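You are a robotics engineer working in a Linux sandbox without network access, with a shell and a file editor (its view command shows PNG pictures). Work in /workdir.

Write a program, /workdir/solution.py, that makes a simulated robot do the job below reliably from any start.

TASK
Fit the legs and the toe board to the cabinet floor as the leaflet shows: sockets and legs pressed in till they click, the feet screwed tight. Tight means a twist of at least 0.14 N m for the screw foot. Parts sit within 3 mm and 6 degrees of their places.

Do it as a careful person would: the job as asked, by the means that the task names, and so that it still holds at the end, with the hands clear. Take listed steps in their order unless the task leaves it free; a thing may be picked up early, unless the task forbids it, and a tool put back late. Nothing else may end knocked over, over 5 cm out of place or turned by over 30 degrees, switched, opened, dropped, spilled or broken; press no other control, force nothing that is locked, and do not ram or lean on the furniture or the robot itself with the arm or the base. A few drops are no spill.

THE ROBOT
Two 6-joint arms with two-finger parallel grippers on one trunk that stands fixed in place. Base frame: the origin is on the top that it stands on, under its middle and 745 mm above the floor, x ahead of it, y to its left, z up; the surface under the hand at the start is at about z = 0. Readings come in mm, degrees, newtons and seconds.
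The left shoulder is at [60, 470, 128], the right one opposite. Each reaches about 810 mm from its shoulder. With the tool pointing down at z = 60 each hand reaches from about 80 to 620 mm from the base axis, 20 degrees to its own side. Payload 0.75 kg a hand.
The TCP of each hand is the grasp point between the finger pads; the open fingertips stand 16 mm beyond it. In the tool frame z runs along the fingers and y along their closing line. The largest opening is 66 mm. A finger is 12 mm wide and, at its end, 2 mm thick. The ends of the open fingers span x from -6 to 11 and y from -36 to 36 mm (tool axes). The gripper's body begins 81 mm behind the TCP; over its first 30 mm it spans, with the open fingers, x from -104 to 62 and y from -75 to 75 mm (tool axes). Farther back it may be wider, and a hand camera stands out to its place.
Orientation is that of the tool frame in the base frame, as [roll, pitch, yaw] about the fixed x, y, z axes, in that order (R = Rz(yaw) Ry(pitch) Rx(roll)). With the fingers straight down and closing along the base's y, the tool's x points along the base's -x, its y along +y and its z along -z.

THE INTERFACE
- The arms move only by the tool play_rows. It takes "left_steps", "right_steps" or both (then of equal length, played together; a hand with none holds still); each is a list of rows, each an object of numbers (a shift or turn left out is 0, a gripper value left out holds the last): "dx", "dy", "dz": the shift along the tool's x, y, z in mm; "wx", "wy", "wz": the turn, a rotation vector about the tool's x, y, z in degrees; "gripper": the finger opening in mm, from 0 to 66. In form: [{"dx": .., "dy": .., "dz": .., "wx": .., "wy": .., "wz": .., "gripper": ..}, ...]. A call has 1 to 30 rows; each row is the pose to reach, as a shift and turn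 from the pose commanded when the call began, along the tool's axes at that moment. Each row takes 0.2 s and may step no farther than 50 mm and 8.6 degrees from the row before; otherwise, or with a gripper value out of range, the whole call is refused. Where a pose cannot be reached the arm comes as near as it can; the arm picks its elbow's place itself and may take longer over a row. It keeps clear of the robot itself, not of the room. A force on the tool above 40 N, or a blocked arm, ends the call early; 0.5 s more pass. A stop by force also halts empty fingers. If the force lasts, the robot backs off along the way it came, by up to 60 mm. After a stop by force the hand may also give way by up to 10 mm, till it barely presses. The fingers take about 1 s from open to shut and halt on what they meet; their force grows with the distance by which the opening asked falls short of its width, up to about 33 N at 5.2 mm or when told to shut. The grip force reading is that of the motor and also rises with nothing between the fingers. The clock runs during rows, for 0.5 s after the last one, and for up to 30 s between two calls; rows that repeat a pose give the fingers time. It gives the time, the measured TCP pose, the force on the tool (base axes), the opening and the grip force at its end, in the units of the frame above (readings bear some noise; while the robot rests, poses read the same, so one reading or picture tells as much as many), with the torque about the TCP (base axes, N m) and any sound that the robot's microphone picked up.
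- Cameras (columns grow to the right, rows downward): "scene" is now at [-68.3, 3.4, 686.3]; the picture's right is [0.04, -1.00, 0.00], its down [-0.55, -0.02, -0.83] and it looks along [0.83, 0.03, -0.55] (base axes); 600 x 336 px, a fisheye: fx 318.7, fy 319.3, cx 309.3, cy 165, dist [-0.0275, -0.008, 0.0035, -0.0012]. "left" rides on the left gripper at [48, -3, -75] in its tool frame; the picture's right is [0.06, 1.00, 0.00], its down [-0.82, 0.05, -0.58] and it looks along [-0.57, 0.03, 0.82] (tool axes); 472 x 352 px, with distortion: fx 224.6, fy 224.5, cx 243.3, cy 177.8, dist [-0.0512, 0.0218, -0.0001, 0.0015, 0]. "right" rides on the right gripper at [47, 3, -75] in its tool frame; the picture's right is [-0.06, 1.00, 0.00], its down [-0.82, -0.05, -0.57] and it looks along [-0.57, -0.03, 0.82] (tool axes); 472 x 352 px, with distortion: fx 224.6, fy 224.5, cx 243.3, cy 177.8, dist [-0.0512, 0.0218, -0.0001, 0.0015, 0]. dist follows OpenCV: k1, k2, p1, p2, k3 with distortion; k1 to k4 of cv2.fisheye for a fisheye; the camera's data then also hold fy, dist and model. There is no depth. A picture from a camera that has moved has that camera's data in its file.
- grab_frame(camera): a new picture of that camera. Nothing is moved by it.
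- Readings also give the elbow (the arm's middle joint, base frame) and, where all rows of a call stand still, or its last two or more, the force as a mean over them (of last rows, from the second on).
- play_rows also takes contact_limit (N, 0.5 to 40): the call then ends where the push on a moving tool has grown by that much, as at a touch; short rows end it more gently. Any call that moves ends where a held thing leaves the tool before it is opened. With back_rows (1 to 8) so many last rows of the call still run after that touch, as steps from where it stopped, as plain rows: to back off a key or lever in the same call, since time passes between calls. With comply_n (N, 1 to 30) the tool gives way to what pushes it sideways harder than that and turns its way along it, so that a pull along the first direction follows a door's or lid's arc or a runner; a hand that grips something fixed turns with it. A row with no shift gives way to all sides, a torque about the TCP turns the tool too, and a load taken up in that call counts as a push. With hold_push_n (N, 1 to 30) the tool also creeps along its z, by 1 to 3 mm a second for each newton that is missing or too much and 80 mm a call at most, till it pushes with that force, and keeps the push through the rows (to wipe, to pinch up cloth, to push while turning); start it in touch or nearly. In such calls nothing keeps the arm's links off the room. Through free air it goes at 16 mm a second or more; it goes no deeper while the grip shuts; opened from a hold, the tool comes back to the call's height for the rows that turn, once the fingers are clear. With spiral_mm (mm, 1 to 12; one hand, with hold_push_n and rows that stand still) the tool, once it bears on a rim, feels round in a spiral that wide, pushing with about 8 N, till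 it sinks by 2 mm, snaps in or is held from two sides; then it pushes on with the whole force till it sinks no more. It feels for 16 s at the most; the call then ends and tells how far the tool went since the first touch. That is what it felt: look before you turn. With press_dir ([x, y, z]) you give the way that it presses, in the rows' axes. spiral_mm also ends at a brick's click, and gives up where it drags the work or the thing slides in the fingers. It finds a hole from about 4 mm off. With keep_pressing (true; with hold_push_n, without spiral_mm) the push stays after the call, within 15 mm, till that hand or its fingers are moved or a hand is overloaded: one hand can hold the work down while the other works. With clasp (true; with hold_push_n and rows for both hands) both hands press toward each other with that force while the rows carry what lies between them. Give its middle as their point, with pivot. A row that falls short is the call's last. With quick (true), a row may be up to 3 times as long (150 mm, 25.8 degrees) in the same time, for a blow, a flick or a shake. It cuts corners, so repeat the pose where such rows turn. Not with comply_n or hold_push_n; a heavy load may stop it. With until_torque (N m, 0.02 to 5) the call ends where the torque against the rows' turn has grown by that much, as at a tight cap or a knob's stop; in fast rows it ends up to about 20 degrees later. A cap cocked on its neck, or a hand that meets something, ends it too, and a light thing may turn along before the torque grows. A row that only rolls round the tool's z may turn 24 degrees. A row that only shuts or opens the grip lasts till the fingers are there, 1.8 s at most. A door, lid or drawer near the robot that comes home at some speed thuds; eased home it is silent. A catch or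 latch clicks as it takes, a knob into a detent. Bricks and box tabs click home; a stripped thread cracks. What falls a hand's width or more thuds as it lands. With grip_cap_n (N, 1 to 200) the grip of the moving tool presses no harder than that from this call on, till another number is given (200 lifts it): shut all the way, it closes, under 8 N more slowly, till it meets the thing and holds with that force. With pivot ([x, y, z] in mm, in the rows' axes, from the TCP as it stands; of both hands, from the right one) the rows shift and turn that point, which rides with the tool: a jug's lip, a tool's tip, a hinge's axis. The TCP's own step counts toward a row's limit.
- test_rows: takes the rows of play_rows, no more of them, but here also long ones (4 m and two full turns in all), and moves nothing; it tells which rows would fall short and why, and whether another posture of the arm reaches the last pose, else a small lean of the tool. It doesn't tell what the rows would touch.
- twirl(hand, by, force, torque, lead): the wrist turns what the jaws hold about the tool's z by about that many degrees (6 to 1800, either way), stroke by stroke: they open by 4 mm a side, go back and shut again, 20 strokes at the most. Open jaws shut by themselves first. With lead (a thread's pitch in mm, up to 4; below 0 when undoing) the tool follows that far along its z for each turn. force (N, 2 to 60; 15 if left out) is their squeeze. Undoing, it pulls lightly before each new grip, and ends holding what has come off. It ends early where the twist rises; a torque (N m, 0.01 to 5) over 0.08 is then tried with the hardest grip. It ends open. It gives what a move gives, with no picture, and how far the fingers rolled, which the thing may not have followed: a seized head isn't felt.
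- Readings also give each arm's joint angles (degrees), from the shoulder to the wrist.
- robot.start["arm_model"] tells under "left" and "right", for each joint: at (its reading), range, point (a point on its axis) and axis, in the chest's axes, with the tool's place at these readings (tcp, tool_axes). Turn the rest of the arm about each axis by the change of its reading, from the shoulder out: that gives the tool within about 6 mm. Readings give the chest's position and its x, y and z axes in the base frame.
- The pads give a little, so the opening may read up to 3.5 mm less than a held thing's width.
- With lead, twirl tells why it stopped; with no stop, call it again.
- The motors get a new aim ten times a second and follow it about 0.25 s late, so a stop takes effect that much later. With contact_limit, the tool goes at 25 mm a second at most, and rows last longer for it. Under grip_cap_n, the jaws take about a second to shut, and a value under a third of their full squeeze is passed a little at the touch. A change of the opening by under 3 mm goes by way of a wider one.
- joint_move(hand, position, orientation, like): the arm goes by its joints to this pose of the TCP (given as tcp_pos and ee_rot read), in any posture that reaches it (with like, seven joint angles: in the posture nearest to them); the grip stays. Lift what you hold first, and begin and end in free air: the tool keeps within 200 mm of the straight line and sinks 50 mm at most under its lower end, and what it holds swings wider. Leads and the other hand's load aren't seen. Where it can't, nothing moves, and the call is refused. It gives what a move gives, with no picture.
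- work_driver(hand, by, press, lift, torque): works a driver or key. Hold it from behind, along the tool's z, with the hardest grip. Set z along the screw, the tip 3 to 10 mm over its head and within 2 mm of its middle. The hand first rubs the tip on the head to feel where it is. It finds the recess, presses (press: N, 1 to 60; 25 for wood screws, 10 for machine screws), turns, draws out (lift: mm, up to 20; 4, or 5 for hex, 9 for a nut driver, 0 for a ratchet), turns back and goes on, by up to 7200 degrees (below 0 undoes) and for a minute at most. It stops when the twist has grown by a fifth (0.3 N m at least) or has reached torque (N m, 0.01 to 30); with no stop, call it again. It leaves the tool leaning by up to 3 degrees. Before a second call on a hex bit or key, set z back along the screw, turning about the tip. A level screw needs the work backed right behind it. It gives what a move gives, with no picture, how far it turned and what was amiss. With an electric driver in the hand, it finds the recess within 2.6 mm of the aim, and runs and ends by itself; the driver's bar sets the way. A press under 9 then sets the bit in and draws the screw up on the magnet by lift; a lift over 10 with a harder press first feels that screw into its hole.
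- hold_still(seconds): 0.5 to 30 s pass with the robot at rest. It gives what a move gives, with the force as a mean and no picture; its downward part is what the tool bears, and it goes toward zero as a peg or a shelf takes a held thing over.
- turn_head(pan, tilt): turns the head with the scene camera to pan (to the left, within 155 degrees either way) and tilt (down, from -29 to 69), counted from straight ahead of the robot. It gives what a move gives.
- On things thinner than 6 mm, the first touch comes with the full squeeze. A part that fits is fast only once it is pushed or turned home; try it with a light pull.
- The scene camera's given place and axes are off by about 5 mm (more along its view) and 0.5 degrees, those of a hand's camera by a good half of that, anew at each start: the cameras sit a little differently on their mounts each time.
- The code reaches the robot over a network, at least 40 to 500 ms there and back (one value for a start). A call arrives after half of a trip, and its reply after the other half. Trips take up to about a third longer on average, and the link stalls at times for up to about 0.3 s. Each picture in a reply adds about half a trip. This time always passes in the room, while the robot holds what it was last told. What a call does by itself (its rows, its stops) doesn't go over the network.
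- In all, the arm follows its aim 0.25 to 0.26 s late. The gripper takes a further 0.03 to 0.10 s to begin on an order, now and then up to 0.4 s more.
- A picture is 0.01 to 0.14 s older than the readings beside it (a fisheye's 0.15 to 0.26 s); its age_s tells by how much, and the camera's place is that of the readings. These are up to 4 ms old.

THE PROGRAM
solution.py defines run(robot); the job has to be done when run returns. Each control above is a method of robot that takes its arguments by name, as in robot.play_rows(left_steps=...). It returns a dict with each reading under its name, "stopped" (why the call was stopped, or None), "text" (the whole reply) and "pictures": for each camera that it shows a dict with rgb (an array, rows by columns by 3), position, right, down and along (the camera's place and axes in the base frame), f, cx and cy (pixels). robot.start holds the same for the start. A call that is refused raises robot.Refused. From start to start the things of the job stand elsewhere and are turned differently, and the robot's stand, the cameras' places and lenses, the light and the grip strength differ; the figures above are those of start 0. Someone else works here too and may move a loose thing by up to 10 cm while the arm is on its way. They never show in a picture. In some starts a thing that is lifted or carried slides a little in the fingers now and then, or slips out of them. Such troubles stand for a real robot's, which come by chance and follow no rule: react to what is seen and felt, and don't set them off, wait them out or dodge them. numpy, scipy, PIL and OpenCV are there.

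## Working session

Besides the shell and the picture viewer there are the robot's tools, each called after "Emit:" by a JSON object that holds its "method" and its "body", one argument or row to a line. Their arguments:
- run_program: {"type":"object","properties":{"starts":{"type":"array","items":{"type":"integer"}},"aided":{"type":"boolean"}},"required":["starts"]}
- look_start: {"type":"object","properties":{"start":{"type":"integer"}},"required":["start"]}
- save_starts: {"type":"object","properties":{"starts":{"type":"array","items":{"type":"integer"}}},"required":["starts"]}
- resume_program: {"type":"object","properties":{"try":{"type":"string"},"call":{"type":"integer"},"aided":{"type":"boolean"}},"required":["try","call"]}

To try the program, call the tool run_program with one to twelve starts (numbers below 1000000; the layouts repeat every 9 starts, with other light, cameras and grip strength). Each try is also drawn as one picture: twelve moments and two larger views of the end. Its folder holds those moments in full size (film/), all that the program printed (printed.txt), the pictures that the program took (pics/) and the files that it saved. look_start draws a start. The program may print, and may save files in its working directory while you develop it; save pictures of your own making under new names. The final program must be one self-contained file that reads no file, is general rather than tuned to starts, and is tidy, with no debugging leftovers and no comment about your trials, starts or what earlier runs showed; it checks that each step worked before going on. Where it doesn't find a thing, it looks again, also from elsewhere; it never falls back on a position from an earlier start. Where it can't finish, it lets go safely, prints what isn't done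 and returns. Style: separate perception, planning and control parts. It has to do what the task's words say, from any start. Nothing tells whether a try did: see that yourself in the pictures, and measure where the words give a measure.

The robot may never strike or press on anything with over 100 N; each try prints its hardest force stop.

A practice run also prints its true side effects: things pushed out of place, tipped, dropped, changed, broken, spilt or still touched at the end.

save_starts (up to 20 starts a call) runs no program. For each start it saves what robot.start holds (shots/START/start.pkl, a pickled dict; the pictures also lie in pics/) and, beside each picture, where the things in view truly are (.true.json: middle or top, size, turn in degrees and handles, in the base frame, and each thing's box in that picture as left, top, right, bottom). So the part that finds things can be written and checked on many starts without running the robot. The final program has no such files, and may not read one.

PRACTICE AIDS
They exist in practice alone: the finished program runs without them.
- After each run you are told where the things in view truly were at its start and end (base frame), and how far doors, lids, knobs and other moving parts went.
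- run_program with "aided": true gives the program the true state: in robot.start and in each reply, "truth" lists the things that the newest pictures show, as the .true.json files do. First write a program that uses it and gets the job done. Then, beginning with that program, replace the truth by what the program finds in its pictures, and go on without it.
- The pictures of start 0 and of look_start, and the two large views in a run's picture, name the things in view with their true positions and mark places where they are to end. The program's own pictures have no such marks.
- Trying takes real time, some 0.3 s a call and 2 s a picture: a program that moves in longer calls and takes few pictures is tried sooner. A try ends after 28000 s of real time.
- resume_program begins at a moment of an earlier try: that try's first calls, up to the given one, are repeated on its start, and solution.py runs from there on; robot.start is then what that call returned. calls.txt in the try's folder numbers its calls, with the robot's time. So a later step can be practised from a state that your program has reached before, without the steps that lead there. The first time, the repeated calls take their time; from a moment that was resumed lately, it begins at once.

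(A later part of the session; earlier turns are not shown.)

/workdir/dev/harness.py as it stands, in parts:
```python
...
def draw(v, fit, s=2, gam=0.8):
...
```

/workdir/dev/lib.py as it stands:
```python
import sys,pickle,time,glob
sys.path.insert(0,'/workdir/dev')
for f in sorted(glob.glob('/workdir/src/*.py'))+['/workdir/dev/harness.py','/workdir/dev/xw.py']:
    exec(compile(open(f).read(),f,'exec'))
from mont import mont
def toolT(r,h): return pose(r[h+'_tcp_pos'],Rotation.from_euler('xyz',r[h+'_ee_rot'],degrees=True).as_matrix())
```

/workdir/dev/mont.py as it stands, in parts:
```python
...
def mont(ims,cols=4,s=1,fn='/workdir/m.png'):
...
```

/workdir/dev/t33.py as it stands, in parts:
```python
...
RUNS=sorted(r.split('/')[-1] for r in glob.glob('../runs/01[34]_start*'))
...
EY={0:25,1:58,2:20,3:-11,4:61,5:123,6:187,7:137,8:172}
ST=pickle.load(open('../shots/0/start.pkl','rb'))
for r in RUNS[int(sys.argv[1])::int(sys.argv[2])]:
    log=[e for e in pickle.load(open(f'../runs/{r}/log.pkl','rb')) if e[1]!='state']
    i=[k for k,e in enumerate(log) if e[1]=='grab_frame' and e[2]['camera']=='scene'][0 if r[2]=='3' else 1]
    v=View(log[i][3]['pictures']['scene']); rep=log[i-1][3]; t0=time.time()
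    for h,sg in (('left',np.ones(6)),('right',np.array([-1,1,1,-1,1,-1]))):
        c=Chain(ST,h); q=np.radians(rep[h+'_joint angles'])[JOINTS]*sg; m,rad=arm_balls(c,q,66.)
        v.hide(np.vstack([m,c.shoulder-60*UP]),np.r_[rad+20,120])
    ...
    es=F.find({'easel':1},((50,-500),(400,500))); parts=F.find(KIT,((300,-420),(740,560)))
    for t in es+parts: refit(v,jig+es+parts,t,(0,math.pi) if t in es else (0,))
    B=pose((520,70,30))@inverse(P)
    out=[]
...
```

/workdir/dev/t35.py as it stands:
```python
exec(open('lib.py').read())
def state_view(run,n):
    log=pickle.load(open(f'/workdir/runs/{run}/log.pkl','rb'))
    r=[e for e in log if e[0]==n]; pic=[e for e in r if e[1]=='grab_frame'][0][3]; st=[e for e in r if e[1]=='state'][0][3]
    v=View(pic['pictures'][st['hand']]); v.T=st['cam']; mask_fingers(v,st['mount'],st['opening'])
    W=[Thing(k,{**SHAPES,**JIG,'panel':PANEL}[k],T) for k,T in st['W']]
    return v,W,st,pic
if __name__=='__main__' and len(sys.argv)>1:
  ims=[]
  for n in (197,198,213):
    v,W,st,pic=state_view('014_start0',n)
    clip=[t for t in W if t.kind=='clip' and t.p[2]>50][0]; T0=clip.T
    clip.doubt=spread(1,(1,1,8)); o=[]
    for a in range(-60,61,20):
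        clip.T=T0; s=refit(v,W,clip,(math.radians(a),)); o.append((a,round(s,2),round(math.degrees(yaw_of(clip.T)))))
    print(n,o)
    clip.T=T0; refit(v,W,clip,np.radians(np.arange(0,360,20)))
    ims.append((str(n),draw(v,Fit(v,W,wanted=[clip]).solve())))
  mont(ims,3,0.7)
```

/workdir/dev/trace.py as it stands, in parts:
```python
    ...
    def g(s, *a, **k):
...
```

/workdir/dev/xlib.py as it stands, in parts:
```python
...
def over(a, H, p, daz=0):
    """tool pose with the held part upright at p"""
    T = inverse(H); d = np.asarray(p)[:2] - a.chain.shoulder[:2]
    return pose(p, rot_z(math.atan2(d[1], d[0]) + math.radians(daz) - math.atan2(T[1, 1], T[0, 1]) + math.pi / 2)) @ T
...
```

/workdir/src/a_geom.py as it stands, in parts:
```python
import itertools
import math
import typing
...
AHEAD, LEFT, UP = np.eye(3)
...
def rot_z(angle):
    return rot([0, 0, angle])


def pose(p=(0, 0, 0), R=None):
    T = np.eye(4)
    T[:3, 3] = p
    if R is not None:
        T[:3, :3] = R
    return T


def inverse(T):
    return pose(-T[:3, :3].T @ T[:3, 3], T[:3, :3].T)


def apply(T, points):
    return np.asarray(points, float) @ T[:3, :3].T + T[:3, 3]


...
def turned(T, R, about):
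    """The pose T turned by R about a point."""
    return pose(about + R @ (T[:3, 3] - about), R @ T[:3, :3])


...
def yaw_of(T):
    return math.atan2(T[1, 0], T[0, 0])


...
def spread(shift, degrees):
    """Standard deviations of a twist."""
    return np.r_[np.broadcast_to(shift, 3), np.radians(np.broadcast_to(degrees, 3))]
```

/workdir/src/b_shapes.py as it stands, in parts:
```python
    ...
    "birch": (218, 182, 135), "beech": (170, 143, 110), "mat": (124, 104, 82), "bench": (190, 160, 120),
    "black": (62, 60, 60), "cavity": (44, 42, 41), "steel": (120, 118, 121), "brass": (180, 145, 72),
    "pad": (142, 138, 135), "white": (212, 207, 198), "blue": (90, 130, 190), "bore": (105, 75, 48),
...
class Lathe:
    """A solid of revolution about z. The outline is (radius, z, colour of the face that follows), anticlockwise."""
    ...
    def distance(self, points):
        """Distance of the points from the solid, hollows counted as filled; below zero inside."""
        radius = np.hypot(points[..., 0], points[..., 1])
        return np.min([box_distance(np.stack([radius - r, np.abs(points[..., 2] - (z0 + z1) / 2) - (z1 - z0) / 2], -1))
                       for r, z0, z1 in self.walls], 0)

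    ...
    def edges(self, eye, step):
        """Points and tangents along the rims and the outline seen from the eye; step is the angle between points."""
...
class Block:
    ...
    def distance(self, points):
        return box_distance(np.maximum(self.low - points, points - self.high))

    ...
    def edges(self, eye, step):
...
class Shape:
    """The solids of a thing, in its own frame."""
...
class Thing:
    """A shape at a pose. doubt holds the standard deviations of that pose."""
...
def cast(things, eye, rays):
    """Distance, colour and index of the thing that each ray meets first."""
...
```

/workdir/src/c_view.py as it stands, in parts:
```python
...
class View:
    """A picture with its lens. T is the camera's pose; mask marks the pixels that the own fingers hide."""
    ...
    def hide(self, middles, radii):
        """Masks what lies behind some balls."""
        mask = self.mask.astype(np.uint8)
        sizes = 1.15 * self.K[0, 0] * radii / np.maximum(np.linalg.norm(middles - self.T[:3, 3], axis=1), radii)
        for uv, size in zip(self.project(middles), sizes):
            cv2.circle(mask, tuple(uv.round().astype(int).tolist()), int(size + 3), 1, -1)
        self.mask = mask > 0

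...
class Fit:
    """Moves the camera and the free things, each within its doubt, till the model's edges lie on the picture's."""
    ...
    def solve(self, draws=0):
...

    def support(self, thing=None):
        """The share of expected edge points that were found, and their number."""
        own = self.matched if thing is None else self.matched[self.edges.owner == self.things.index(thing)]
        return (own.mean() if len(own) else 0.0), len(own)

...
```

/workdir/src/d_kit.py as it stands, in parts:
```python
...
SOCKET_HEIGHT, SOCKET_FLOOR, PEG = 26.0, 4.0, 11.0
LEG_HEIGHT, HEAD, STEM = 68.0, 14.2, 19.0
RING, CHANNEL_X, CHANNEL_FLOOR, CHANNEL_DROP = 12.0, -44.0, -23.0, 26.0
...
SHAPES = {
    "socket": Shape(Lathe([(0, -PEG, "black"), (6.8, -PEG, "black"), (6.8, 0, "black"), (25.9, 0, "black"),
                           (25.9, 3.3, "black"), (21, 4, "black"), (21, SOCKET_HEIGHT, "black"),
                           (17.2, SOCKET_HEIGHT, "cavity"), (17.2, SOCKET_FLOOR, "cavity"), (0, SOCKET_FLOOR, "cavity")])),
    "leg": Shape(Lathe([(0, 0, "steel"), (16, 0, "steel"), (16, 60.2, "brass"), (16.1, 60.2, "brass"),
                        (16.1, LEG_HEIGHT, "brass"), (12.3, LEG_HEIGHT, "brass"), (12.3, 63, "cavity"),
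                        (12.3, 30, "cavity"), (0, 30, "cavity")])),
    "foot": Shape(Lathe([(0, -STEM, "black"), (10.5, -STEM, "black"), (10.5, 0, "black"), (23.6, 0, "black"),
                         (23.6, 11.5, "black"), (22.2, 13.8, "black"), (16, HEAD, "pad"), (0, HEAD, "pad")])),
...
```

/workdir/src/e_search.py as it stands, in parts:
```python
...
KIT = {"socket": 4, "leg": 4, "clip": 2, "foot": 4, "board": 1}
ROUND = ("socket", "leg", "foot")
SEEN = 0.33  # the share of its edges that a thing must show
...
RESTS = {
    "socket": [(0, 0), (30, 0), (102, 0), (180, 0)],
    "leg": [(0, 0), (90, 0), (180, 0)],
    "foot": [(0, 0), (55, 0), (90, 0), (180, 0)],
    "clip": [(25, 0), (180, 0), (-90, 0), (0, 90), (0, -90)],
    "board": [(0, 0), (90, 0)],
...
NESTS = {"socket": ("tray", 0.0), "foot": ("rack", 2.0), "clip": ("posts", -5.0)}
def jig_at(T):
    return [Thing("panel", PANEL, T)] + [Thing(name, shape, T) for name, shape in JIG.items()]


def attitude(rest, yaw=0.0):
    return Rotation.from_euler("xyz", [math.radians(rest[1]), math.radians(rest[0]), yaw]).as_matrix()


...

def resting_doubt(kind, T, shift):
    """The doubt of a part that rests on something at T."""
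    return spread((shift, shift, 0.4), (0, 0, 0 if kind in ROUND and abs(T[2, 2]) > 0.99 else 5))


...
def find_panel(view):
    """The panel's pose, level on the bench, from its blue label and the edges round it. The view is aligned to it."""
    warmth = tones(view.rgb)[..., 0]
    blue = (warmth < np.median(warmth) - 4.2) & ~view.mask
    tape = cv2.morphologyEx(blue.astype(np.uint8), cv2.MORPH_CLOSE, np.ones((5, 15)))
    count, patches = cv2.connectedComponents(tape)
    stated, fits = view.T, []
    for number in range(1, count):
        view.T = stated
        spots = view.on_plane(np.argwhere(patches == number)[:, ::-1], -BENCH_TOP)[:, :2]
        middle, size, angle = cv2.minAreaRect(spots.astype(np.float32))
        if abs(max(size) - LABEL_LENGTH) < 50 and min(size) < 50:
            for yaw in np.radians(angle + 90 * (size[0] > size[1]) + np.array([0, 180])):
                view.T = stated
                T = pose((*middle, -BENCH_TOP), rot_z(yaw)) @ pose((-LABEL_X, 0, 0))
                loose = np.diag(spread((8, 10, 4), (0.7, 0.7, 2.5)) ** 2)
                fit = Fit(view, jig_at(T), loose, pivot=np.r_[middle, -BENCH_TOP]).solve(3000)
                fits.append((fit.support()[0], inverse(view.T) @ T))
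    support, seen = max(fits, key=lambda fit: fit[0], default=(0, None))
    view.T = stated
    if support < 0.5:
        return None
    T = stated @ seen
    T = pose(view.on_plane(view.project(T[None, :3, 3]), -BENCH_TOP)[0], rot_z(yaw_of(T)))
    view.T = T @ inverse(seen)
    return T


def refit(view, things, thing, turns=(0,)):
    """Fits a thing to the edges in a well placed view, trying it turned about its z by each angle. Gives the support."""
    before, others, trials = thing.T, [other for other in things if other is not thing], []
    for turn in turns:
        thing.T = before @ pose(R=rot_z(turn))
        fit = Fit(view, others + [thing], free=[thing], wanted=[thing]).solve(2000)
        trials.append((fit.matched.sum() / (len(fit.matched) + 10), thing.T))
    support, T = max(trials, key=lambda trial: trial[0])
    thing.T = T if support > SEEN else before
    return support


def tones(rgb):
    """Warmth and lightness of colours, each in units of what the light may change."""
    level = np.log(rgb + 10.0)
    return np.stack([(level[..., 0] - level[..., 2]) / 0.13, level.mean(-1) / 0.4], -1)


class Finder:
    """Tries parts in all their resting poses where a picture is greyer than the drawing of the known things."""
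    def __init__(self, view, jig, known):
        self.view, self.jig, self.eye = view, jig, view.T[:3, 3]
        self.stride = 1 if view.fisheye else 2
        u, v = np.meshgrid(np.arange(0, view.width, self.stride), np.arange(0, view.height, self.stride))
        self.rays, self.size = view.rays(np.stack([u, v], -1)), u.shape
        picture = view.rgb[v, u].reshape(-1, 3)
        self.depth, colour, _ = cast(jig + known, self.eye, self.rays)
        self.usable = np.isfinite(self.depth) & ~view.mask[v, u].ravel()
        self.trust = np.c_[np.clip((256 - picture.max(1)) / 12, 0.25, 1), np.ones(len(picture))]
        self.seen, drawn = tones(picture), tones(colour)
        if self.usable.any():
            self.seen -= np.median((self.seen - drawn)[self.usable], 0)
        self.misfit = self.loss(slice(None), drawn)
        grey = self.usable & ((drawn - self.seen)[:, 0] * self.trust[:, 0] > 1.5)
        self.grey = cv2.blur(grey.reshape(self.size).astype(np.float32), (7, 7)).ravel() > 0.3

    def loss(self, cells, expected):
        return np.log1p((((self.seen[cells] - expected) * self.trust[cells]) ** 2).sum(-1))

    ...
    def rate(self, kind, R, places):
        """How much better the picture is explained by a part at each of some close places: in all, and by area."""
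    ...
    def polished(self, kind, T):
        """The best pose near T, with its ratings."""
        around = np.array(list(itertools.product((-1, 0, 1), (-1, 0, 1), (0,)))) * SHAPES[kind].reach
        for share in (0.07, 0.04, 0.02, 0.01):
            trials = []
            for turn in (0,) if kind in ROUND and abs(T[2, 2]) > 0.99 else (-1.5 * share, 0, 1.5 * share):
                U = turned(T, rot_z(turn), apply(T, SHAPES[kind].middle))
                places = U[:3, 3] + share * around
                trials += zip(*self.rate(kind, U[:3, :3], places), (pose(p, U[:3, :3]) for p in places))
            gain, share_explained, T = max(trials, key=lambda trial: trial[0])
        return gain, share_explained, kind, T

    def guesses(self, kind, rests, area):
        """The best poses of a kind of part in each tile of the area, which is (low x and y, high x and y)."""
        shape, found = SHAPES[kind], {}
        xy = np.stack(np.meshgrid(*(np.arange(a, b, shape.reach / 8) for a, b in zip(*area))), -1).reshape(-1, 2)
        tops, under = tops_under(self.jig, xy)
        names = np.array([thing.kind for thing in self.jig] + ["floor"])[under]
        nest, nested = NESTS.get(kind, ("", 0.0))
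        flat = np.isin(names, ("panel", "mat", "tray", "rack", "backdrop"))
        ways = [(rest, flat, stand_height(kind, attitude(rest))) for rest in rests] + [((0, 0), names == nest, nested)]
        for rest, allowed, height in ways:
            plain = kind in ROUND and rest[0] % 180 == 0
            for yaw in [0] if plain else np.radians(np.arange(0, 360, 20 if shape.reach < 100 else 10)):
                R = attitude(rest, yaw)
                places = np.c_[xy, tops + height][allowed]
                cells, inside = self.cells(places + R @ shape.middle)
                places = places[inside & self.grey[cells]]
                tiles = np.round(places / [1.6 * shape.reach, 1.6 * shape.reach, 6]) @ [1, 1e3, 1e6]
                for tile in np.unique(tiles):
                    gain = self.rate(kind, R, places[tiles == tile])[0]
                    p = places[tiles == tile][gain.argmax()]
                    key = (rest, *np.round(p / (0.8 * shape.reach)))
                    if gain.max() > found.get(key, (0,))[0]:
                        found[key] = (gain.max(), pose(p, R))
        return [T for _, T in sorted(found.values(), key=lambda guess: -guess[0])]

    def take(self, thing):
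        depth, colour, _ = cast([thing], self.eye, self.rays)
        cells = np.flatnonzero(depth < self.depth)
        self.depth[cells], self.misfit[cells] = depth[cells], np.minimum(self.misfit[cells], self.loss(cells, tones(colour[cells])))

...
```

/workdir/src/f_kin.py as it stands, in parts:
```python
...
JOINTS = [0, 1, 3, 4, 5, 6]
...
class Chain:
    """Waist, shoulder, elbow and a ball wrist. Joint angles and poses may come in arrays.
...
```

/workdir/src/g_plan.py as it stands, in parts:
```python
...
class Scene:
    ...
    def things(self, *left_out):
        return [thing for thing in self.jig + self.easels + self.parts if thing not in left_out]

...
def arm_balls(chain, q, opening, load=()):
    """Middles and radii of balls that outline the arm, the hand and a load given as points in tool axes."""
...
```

View /workdir/m.png

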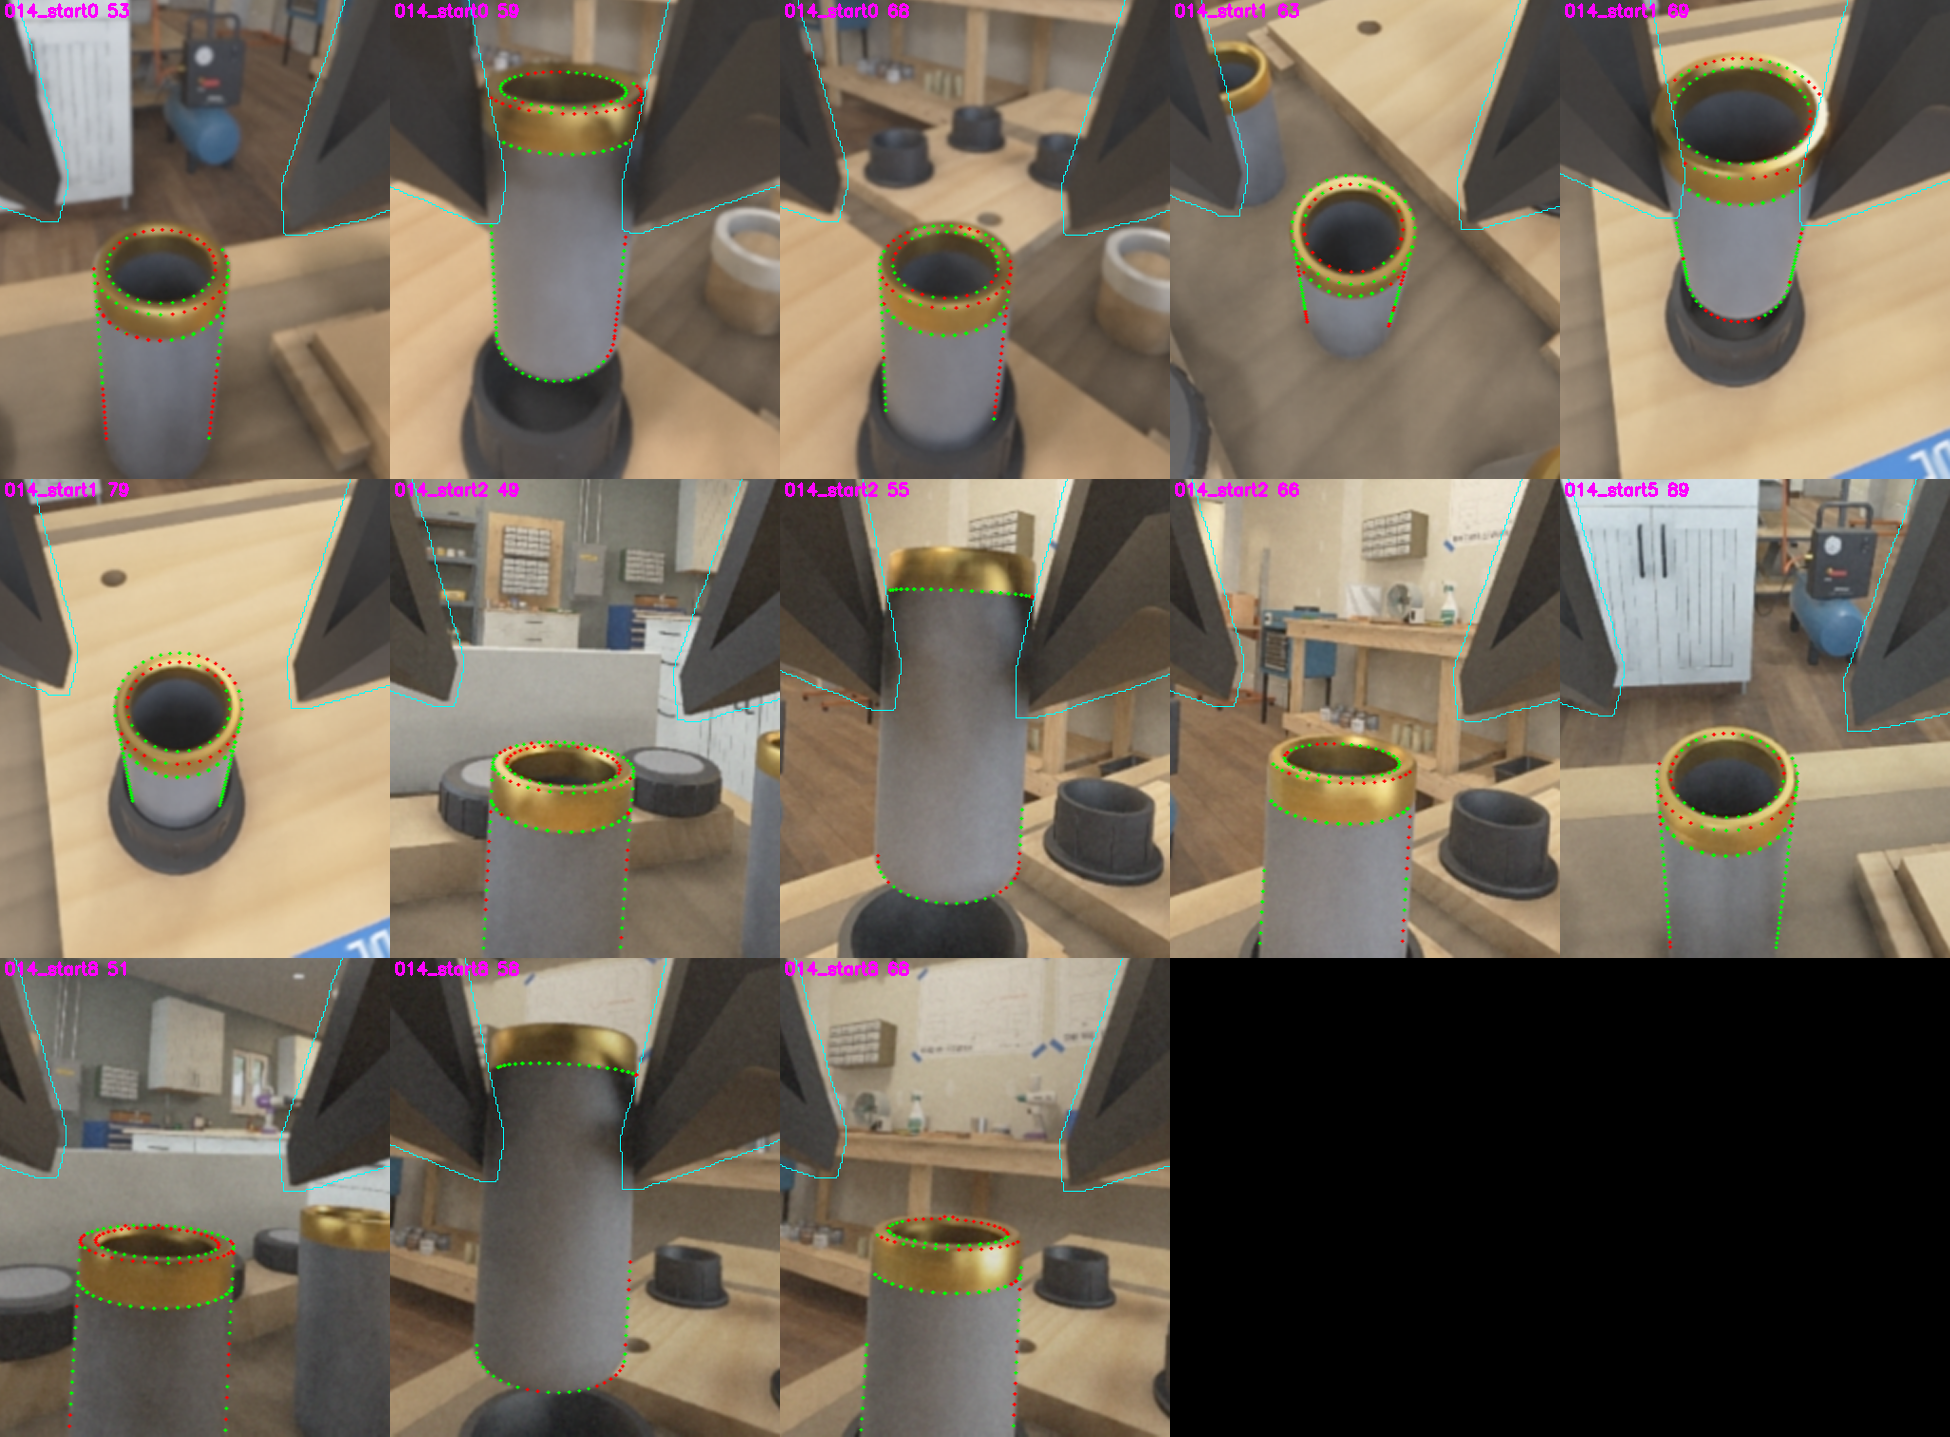

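```bash
cd /workdir/dev; time python3 t37.py leg "
for r in (15.3,15.6,15.8,16):
  for ro in (16.1,16.5):
    for ri in (12.5,13.3):
      rep(f'r {r} ro {ro} ri {ri}',leg(ri=ri,inner='cavity',r=r,ro=ro))
"
```

```text
r 15.3 ro 16.1 ri 12.5 0.580 min 0.46 err [ 0.57 -0.02 -0.87] [0.79 0.47 0.8 ]
r 15.3 ro 16.1 ri 13.3 0.601 min 0.46 err [ 0.58  0.05 -0.48] [0.91 0.57 1.  ]
r 15.3 ro 16.5 ri 12.5 0.565 min 0.48 err [ 0.89 -0.08 -1.32] [0.69 0.65 0.87]
r 15.3 ro 16.5 ri 13.3 0.580 min 0.44 err [ 0.8   0.02 -0.75] [0.84 0.55 0.98]
r 15.6 ro 16.1 ri 12.5 0.639 min 0.55 err [ 0.57 -0.07 -0.86] [0.76 0.44 0.86]
r 15.6 ro 16.1 ri 13.3 0.632 min 0.50 err [ 0.53 -0.09 -0.39] [0.9  0.56 0.92]
r 15.6 ro 16.5 ri 12.5 0.582 min 0.48 err [ 0.91 -0.12 -1.3 ] [0.67 0.62 0.85]
r 15.6 ro 16.5 ri 13.3 0.590 min 0.47 err [ 0.88 -0.07 -0.77] [0.83 0.58 0.97]
r 15.8 ro 16.1 ri 12.5 0.664 min 0.58 err [ 0.64 -0.16 -0.92] [0.66 0.47 0.88]
r 15.8 ro 16.1 ri 13.3 0.667 min 0.56 err [ 0.53 -0.18 -0.42] [0.89 0.65 0.94]
r 15.8 ro 16.5 ri 12.5 0.615 min 0.51 err [ 0.9  -0.15 -1.28] [0.68 0.62 0.85]
r 15.8 ro 16.5 ri 13.3 0.610 min 0.47 err [ 0.83 -0.22 -0.71] [0.83 0.6  0.87]
r 16 ro 16.1 ri 12.5 0.678 min 0.58 err [ 0.75 -0.3  -1.02] [0.65 0.55 0.9 ]
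r 16 ro 16.1 ri 13.3 0.686 min 0.53 err [ 0.58 -0.31 -0.48] [0.82 0.69 0.91]
r 16 ro 16.5 ri 12.5 0.640 min 0.50 err [ 0.91 -0.25 -1.3 ] [0.66 0.7  0.85]
r 16 ro 16.5 ri 13.3 0.648 min 0.46 err [ 0.8  -0.29 -0.74] [0.77 0.69 0.87]
real	0m5.091s
user	0m4.931s
sys	0m0.172s
```

```bash
cd /workdir/dev; time python3 t37.py leg "
def leg2(ri=12.6,top=68,band=60.2,ch=0):
    return Shape(Lathe([(0,0,'steel'),(16,0,'steel'),(16,band,'brass'),(16,top-ch,'brass'),(ri,top,'cavity'),(ri,30,'cavity'),(0,30,'cavity')]))
for steel in ((120,118,121),(150,148,156),(170,168,176)):
  for brass in ((180,145,72),(205,165,85)):
    COLOURS['steel']=steel; COLOURS['brass']=brass
    rep(f'{steel} {brass}',leg2())
COLOURS['steel']=(150,148,156); COLOURS['brass']=(180,145,72)
for ri in (12.3,12.8,13.3):
  for top,ch in ((68,0),(67.5,0),(67.5,0.6),(68,1)):
    rep(f'{ri} {top} {ch}',leg2(ri,top,ch=ch))
"
```

```text
(120, 118, 121) (180, 145, 72) 0.664 min 0.56 err [ 0.58 -0.24 -0.86] [0.68 0.65 0.94]
(120, 118, 121) (205, 165, 85) 0.650 min 0.50 err [ 0.58 -0.23 -0.93] [0.65 0.61 0.9 ]
(150, 148, 156) (180, 145, 72) 0.667 min 0.53 err [ 0.46 -0.29 -0.76] [0.71 0.64 0.88]
(150, 148, 156) (205, 165, 85) 0.665 min 0.55 err [ 0.48 -0.27 -0.83] [0.64 0.62 0.87]
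(170, 168, 176) (180, 145, 72) 0.651 min 0.51 err [ 0.3  -0.31 -0.64] [0.75 0.68 0.89]
(170, 168, 176) (205, 165, 85) 0.650 min 0.52 err [ 0.34 -0.29 -0.72] [0.7  0.68 0.89]
12.3 68 0 0.659 min 0.53 err [ 0.39 -0.25 -0.67] [0.7  0.62 0.68]
12.3 67.5 0 0.689 min 0.53 err [ 0.31 -0.24 -0.55] [0.56 0.55 0.55]
12.3 67.5 0.6 0.678 min 0.53 err [ 0.31 -0.29 -0.46] [0.58 0.57 0.67]
12.3 68 1 0.634 min 0.53 err [ 0.37 -0.29 -0.46] [0.72 0.68 0.81]
12.8 68 0 0.659 min 0.53 err [ 0.45 -0.27 -0.54] [0.73 0.7  1.08]
12.8 67.5 0 0.655 min 0.53 err [ 0.41 -0.35 -0.66] [0.63 0.55 0.9 ]
12.8 67.5 0.6 0.653 min 0.53 err [ 0.34 -0.28 -0.44] [0.63 0.72 0.98]
12.8 68 1 0.650 min 0.53 err [ 0.43 -0.32 -0.26] [0.76 0.72 1.24]
13.3 68 0 0.674 min 0.53 err [ 0.39 -0.29 -0.28] [0.81 0.74 0.94]
13.3 67.5 0 0.656 min 0.50 err [ 0.38 -0.27 -0.32] [0.75 0.71 1.08]
13.3 67.5 0.6 0.650 min 0.53 err [ 0.33 -0.32 -0.25] [0.73 0.79 1.27]
13.3 68 1 0.681 min 0.53 err [ 0.21 -0.21  0.24] [0.74 0.8  0.82]
real	0m5.104s
user	0m5.148s
sys	0m0.117s
```

```bash
cd /workdir; cp -r src src_v1; python3 - <<'EOF'
import re
p='src/d_kit.py'; s=open(p).read()
old=s[s.index('    "leg": Shape(Lathe('):s.index('    "foot": Shape(')]
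new='''    "leg": Shape(Lathe([(0, 0, "steel"), (16, 0, "steel"), (16, 60.2, "brass"), (16, LEG_HEIGHT, "brass"),
                        (12.3, LEG_HEIGHT, "cavity"), (12.3, 30, "cavity"), (0, 30, "cavity")])),
'''
s=s.replace(old,new).replace('LEG_HEIGHT, HEAD, STEM = 68.0,','LEG_HEIGHT, HEAD, STEM = 67.5,')
open(p,'w').write(s)
p='src/b_shapes.py'; s=open(p).read()
s=s.replace('"steel": (120, 118, 121)','"steel": (150, 148, 156)')
open(p,'w').write(s)
EOF
cd dev; (python3 t33.py 0 2 > /tmp/a.txt &  python3 t33.py 1 2 > /tmp/b.txt; wait); cat /tmp/a.txt /tmp/b.txt; cat t24.py t36.py
```

```text
013_start0 3.8 [(array([-1., -1.]), 0)] 15 bo1 cl2 cl2 fo0 fo1 fo1 fo1 le1 le2 le2 le2 so1 so1 so1 so2
013_start15 3.6 [(array([ 4., -1.]), -2)] 15 bo6 cl2 cl2 fo0 fo0 fo1 fo1 le0 le1 le1 le1 so1 so1 so1 so2
013_start17 3.8 [(array([-114.,   16.]), 180)] 15 bo3 cl2 cl2 fo1 fo1 fo2 fo3 le1 le1 le3 le3 so1 so1 so1 so1
013_start23 3.5 [(array([-5., -1.]), 3)] 15 bo3 cl2 cl2 fo0 fo1 fo1 fo1 le0 le1 le1 le4 so0 so0 so1 so1
013_start4 3.1 [(array([4., 0.]), -2)] 13 bo2 cl2 cl2 fo0 fo1 fo1 fo1 le1 le2 so1 so1 so11 so3
013_start7 3.3 [(array([-2.,  0.]), 1)] 15 bo2 cl1 cl2 fo1 fo1 fo1 fo1 le1 le2 le3 le3 so1 so1 so1 so2
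014_start0 3.2 [(array([-1., -1.]), 0)] 15 bo0 cl2 cl2 fo0 fo0 fo1 fo1 le1 le1 le2 le2 so1 so2 so2 so2
014_start2 2.9 [(array([1., 0.]), -1)] 15 bo6 cl1 cl2 fo1 fo1 fo1 fo2 le1 le1 le2 le3 so1 so1 so1 so2
014_start6 3.0 [(array([ 4., -2.]), -2)] 15 bo5 cl2 cl2 fo0 fo0 fo1 fo1 le0 le0 le1 le1 so1 so1 so1 so1
013_start1 3.9 [(array([ 0., -1.]), 3)] 15 bo5 cl1 cl2 fo0 fo1 fo1 fo1 le0 le1 le1 le1 so0 so0 so0 so1
013_start16 3.7 [(array([-3.,  0.]), 1)] 15 bo8 cl2 cl2 fo1 fo1 fo1 fo2 le2 le2 le2 le2 so1 so1 so2 so2
013_start2 3.3 [(array([ 2., -1.]), -1)] 15 bo1 cl1 cl2 fo0 fo1 fo1 fo2 le2 le2 le2 le2 so0 so1 so2 so2
013_start3 3.2 [(array([ 1., -1.]), -1)] 13 bo5 cl2 cl3 fo0 fo1 fo1 fo1 le0 le0 le1 le1 so0 so1
013_start5 2.3 [(array([-9., 73.]), 4)] 9 cl3 cl3 fo0 fo1 le0 so0 so0 so0 so2
013_start8 3.5 [(array([-5., -1.]), 0)] 15 bo2 cl2 cl2 fo1 fo1 fo1 fo1 le1 le1 le1 le2 so1 so1 so1 so2
014_start1 2.9 [(array([ 0., -1.]), 3)] 15 bo6 cl2 cl2 fo0 fo1 fo1 fo1 le0 le1 le1 le3 so1 so1 so1 so1
014_start5 3.1 [(array([-5., -1.]), 3)] 13 cl1 cl2 fo0 fo1 fo1 fo1 le1 le1 le4 so1 so1 so1 so1
014_start8 3.2 [(array([-5., -1.]), 0)] 15 bo2 cl2 cl3 fo0 fo0 fo0 fo1 le1 le1 le1 le2 so1 so1 so1 so1
exec(open('lib.py').read())
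ST=pickle.load(open('../shots/0/start.pkl','rb'))
chains={h:Chain(ST,h) for h in ('left','right')}
def desc(h,T):
    c=chains[h]; q=np.degrees(c.solve(T)); z=T[:3,2]; d=T[:3,3]-c.shoulder
    return f"tilt {math.degrees(math.acos(-z[2])):.0f} daz {math.degrees(wrap(math.atan2(T[1,1],T[0,1])-math.pi/2-math.atan2(d[1],d[0]))):.0f} q {q.round()}"
for ey in eval(sys.argv[1]):
    S=Scene(); W=known_world(); S.jig=W[:8]; S.parts=W[8:]; S.parts[-1].T=pose((520,435,12),rot_z(math.pi/2))
    for t in S.parts:
        if t.kind=='socket': t.T[2,3]=25
    S.easels=[Thing('easel',SHAPES['easel'],pose((177,ey,0)))]
    P=Planner(S,chains); print('easel',ey)
    for kind,holes in (('socket',(2,0,3,1)),('leg',(3,1,2,0)),('clip',(0,1)),('foot',(3,1,2,0)),('board',(0,))):
        for hole in holes:
            for i in range(4):
                t0=time.time(); m=P.first_move(S.loose(kind),S.seat(kind,hole))
                if m is None: print(kind,hole,'NONE'); break
                print(kind,hole,m.hand[0],f'{m.cost:.1f}',m.part.p.round(),'>',m.target[:3,3].round(),desc(m.hand,m.part.T@m.grasp).split(' q')[0],'>',desc(m.hand,m.target@m.grasp),f'{time.time()-t0:.1f}s')
                m.part.T=m.target
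                if m.last: S.fitted[kind,hole]=m.part; break
            if kind=='foot' and m:
                h,t,a,b=P.strokes(m.part,m.part.T); print('   strokes',h,np.degrees([t,a,b,a-b]).round())
import re,numpy as np,pickle
exec(open('lib.py').read())
for s in (0,2,8):
    run=f'014_start{s}'; log={e[0]:e for e in pickle.load(open(f'../runs/{run}/log.pkl','rb')) if e[1]!='state'}
    L=open(f'../runs/{run}/printed.txt').read().split('\n'); o=[]
    for i,l in enumerate(L):
        if 'stroke>' in l:
            n=int(L[i-1].split()[0]); r=log[n][3]; T=toolT(r,'right'); F=np.array(r['right_wrist_force']); M=np.array(r['right_moment'])
            Ma=M+np.cross(-T[:3,:3]@PAD,F)/1000
            o.append(f"p{l.split('push ')[1].split()[0]}:{M[2]:.2f}/{Ma[2]:.2f}/{(M@T[:3,2]):.2f}")
    print(run,' '.join(o))
```

```bash
cd /workdir; python3 - <<'EOF'
p='src/a_geom.py'; s=open(p).read()
s=s.replace("import itertools\n","import contextlib\nimport itertools\n")
open(p,'w').write(s)

p='src/c_view.py'; s=open(p).read()
old=s[s.index('    def support(self'):]
new='''    def found(self, thing=None):
        """For each expected edge point, of one thing or of all, how surely it was found."""
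        return self.matched if thing is None else self.matched[self.edges.owner == self.things.index(thing)]

    def support(self, thing=None):
        """The share of the expected edge points that were found, counting less where they are few."""
        return self.found(thing).sum() / (len(self.found(thing)) + 10)
'''
s=s.replace(old,new)
open(p,'w').write(s)

p='src/e_search.py'; s=open(p).read()
s=s.replace("fits.append((fit.support()[0],","fits.append((fit.support(),")
s=s.replace('''def resting_doubt(kind, T, shift):
    """The doubt of a part that rests on something at T."""
    return spread((shift, shift, 0.4), (0, 0, 0 if kind in ROUND and abs(T[2, 2]) > 0.99 else 5))
''','''def on_end(kind, T):
    """Whether a part at T looks the same however it is turned about the vertical."""
    return kind in ROUND and abs(T[2, 2]) > 0.99


def resting_doubt(kind, T, shift):
    """The doubt of a part that rests on something at T."""
    return spread((shift, shift, 0.4), (0, 0, 0 if on_end(kind, T) else 5))
''')
old=s[s.index('def refit('):s.index('def tones(')]
new='''def refit(view, things, thing, starts=()):
    """Fits a thing to the edges in a well placed view, from its pose and from other starts. Gives the support."""
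    before, others, trials = thing.T, [other for other in things if other is not thing], []
    for thing.T in (before, *starts):
        fit = Fit(view, others + [thing], free=[thing], wanted=[thing]).solve(2000)
        trials.append(((fit.found() - SEEN).sum(), fit.support(), thing.T))
    _, support, T = max(trials, key=lambda trial: trial[0])
    thing.T = T if support > SEEN else before
    return support


def second_opinion(fit, thing, doubt, starts):
    """Unless a fit leaves no question about a thing, tries it more widely and keeps what is clearly better."""
    support, T = fit.support(thing), thing.T
    if support < 0.75:
        thing.doubt = doubt
        wider = refit(fit.view, fit.things, thing, starts)
        if wider > support + 0.08:
            return wider
        thing.T = T
    return support


'''
s=s.replace(old,new)
s=s.replace("        self.view, self.jig, self.eye = view, jig, view.T[:3, 3]\n","        self.view, self.jig, self.things, self.eye = view, jig, jig + known, view.T[:3, 3]\n")
s=s.replace("cast(jig + known, self.eye, self.rays)","cast(self.things, self.eye, self.rays)")
s=s.replace("(0,) if kind in ROUND and abs(T[2, 2]) > 0.99 else (-1.5","(0,) if on_end(kind, T) else (-1.5")
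s=s.replace('''            plain = kind in ROUND and rest[0] % 180 == 0
            for yaw in [0] if plain else np''','''            for yaw in [0] if on_end(kind, attitude(rest)) else np''')
old=s[s.index('    def take(self, thing):'):]
new='''    def rating(self, kind, T):
        return tuple(value[0] for value in self.rate(kind, T[:3, :3], T[None, :3, 3]))

    def sharpened(self, kind, T):
        """The part at about T with its edges fitted, end for end if that explains the picture better."""
        shape = SHAPES[kind]
        starts = [T] if on_end(kind, T) else [T, turned(T, rot_z(math.pi), apply(T, shape.middle))]
        trials = [Thing(kind, shape, start, resting_doubt(kind, start, max(4, shape.reach / 7))) for start in starts]
        for thing in trials:
            refit(self.view, self.things, thing)
        return max(trials, key=lambda thing: self.rating(kind, thing.T))

    def take(self, thing):
        """Adds a thing to the known ones."""
        depth, colour, _ = cast([thing], self.eye, self.rays)
        cells = np.flatnonzero(depth < self.depth)
        self.depth[cells] = depth[cells]
        self.misfit[cells] = np.minimum(self.misfit[cells], self.loss(cells, tones(colour[cells])))
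        self.things.append(thing)

    def find(self, wanted, area, seats=None):
        """Up to so many things of each wanted kind that stand as supplied.

        With seats, which are (kind, pose) pairs, also things that sit in one of these or have fallen over.
        """
        queue, found = [(*self.rating(kind, T), kind, T) for kind, T in seats or () if kind in wanted], []
        for kind, count in wanted.items():
            rests = RESTS[kind] if seats is not None else [] if kind in NESTS else RESTS[kind][:1]
            queue += [self.polished(kind, T) for T in self.guesses(kind, rests, area)[:8 + 4 * count]]
        while queue:
            queue.sort(key=lambda guess: guess[0])
            _, share, kind, T = queue.pop()
            free = all(other.distance(apply(T, SHAPES[kind].skin)).min() > -8 for other in found)
            if free and share > 0.15 and sum(other.kind == kind for other in found) < wanted[kind]:
                found.append(self.sharpened(kind, T))
                self.take(found[-1])
                queue = [(*self.rating(k, U), k, U) for _, _, k, U in queue]
        return found


'''
s=s.replace(old,new)
open(p,'w').write(s)
p='dev/t33.py'; s=open(p).read()
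s=s.replace("    for t in es+parts: refit(v,jig+es+parts,t,(0,math.pi) if t in es else (0,))\n","")
open(p,'w').write(s)
EOF
cd dev; (python3 t33.py 0 2 > /tmp/a.txt &  python3 t33.py 1 2 > /tmp/b.txt; wait); cat /tmp/a.txt /tmp/b.txt
```

```text
013_start0 3.8 [(array([-1., -1.]), 0)] 15 bo1 cl2 cl2 fo0 fo1 fo1 fo1 le1 le2 le2 le2 so1 so1 so1 so2
013_start15 3.9 [(array([ 4., -1.]), -2)] 15 bo6 cl2 cl2 fo0 fo0 fo1 fo1 le0 le1 le1 le1 so1 so1 so1 so2
013_start17 4.6 [(array([-114.,   16.]), 180)] 15 bo3 cl2 cl2 fo1 fo1 fo2 fo3 le1 le2 le3 le3 so1 so1 so1 so1
013_start23 3.9 [(array([-5., -1.]), 3)] 15 bo3 cl2 cl2 fo0 fo1 fo1 fo1 le0 le1 le1 le4 so0 so0 so1 so1
013_start4 3.3 [(array([4., 0.]), -2)] 13 bo2 cl2 cl2 fo0 fo1 fo1 fo1 le1 le2 so1 so1 so11 so3
013_start7 3.6 [(array([-2.,  0.]), 1)] 15 bo2 cl1 cl2 fo1 fo1 fo1 fo1 le1 le2 le3 le3 so1 so1 so1 so2
014_start0 4.5 [(array([-1., -1.]), 0)] 15 bo0 cl2 cl2 fo0 fo0 fo1 fo1 le1 le1 le1 le2 so1 so2 so2 so2
014_start2 3.5 [(array([1., 0.]), -1)] 15 bo6 cl1 cl2 fo1 fo1 fo1 fo2 le1 le1 le2 le3 so1 so1 so1 so2
014_start6 2.0 [(array([ 4., -2.]), -2)] 15 bo5 cl2 cl2 fo0 fo0 fo1 fo1 le0 le0 le1 le2 so1 so1 so1 so1
013_start1 3.7 [(array([ 0., -1.]), 3)] 15 bo5 cl1 cl2 fo0 fo1 fo1 fo1 le0 le1 le1 le1 so0 so0 so0 so1
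013_start16 3.9 [(array([-3.,  0.]), 1)] 15 bo8 cl2 cl2 fo1 fo1 fo1 fo2 le2 le2 le2 le2 so1 so1 so2 so2
013_start2 3.1 [(array([ 2., -1.]), -1)] 15 bo1 cl1 cl2 fo0 fo1 fo1 fo2 le2 le2 le2 le2 so0 so1 so2 so2
013_start3 3.1 [(array([ 1., -1.]), -1)] 13 bo5 cl2 cl3 fo0 fo1 fo1 fo1 le0 le0 le1 le1 so0 so1
013_start5 2.8 [(array([-9., 73.]), 4)] 9 cl3 cl3 fo0 fo1 le0 so0 so0 so0 so2
013_start8 3.6 [(array([-5., -1.]), 0)] 15 bo2 cl2 cl2 fo1 fo1 fo1 fo1 le1 le1 le1 le2 so1 so1 so1 so2
014_start1 3.7 [(array([ 0., -1.]), 3)] 15 bo6 cl2 cl2 fo0 fo1 fo1 fo1 le0 le1 le2 le3 so1 so1 so1 so1
014_start5 3.0 [(array([-5., -1.]), 3)] 13 cl1 cl2 fo0 fo1 fo1 fo1 le1 le1 le4 so1 so1 so1 so1
014_start8 4.0 [(array([-5., -1.]), 0)] 15 bo2 cl2 cl3 fo0 fo0 fo0 fo1 le1 le1 le1 le2 so1 so1 so1 so1
```

```bash
cd /workdir/dev; cat > t38.py <<'EOF'
exec(open('t33.py').read().split('for r in RUNS')[0])
def headview(r):
    log=[e for e in pickle.load(open(f'../runs/{r}/log.pkl','rb')) if e[1]!='state']
    i=[k for k,e in enumerate(log) if e[1]=='grab_frame' and e[2]['camera']=='scene'][0 if r[2]=='3' else 1]
    v=View(log[i][3]['pictures']['scene']); rep=log[i-1][3]
    for h,sg in (('left',np.ones(6)),('right',np.array([-1,1,1,-1,1,-1]))):
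        c=Chain(ST,h); q=np.radians(rep[h+'_joint angles'])[JOINTS]*sg; m,rad=arm_balls(c,q,66.)
        v.hide(np.vstack([m,c.shoulder-60*UP]),np.r_[rad+20,120])
    return v
ims=[]
for r in ('013_start17','014_start8','014_start5','013_start4'):
    v=headview(r); P=find_panel(v); jig=jig_at(P); F=Finder(v,jig,[]); B=pose((520,70,30))@inverse(P)
    G=sorted([F.polished('easel',T) for T in F.guesses('easel',[(0,0)],((50,-500),(400,500)))[:12]],key=lambda g:-g[0])
    print(r,[(round(g[0]),round(g[1],2),apply(B,g[3][:3,3]).round()[:2].tolist(),round(math.degrees(yaw_of(g[3])))) for g in G[:6]])
    for T in (G[0][3],turned(G[0][3],rot_z(math.pi),apply(G[0][3],SHAPES['easel'].middle)),inverse(B)@pose((175,EY[int(r.split('start')[1])%9],0))):
        t=Thing('easel',SHAPES['easel'],T,resting_doubt('easel',T,38)); s=refit(v,jig,t); print('   ',round(s,2),F.rating('easel',t.T),apply(B,t.p).round(),round(math.degrees(yaw_of(t.T))))
    es=F.find({'easel':1},((50,-500),(400,500))); parts=F.find(KIT,((300,-420),(740,560)))
    ims.append((r,draw(v,Fit(v,jig+es+parts,wanted=es+parts).solve())))
mont(ims,2,0.8)
EOF
python3 t38.py
```

```text
013_start17 [(83197, np.float64(0.86), [63.0, 188.0], -179), (75122, np.float64(1.32), [157.0, 221.0], 8), (47214, np.float64(0.45), [71.0, 144.0], -129), (37786, np.float64(0.36), [94.0, 131.0], -121), (15320, np.float64(0.25), [320.0, 326.0], 110)]
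    0.55 (np.float64(80229.03883169255), np.float64(0.8529707893157916)) [ 61. 188.   0.] 180
    0.31 (np.float64(38377.04938351807), np.float64(0.6432639604689229)) [ 63. 188.   0.] 1
    0.76 (np.float64(85121.57977204012), np.float64(1.5083113326393824)) [171. 172.  -0.] 0
014_start8 [(103855, np.float64(1.89), [161.0, 174.0], 3), (71357, np.float64(1.31), [113.0, 214.0], 24), (27031, np.float64(0.29), [73.0, 95.0], -109)]
    0.78 (np.float64(104325.28061473883), np.float64(1.9410207567348825)) [170. 171.  -0.] 0
    0.46 (np.float64(637.1757825088372), np.float64(0.006239449558508095)) [168. 176.  -0.] -180
    0.78 (np.float64(104325.28061473883), np.float64(1.9410207567348825)) [170. 171.  -0.] 0
014_start5 [(37459, np.float64(0.7), [164.0, 125.0], 6), (12001, np.float64(0.19), [81.0, 108.0], -29)]
    0.76 (np.float64(35040.44595726119), np.float64(0.6791082552841341)) [170. 122.   0.] 4
    0.3 (np.float64(-61570.79193298138), np.float64(-0.5534074638611421)) [164. 125.   0.] -174
    0.76 (np.float64(35149.82674256376), np.float64(0.6812281311087466)) [170. 122.   0.] 4
013_start4 [(53217, np.float64(0.95), [179.0, 61.0], -2), (27439, np.float64(0.45), [97.0, 23.0], -31), (21013, np.float64(0.38), [97.0, 160.0], 49)]
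    0.72 (np.float64(51575.78976710406), np.float64(0.9226843739733039)) [179.  61.  -0.] -2
    0.47 (np.float64(-30352.393051655516), np.float64(-0.26891452517176206)) [175.  36.  -0.] 178
    0.72 (np.float64(51575.78976710406), np.float64(0.9226843739733039)) [179.  61.  -0.] -2
```

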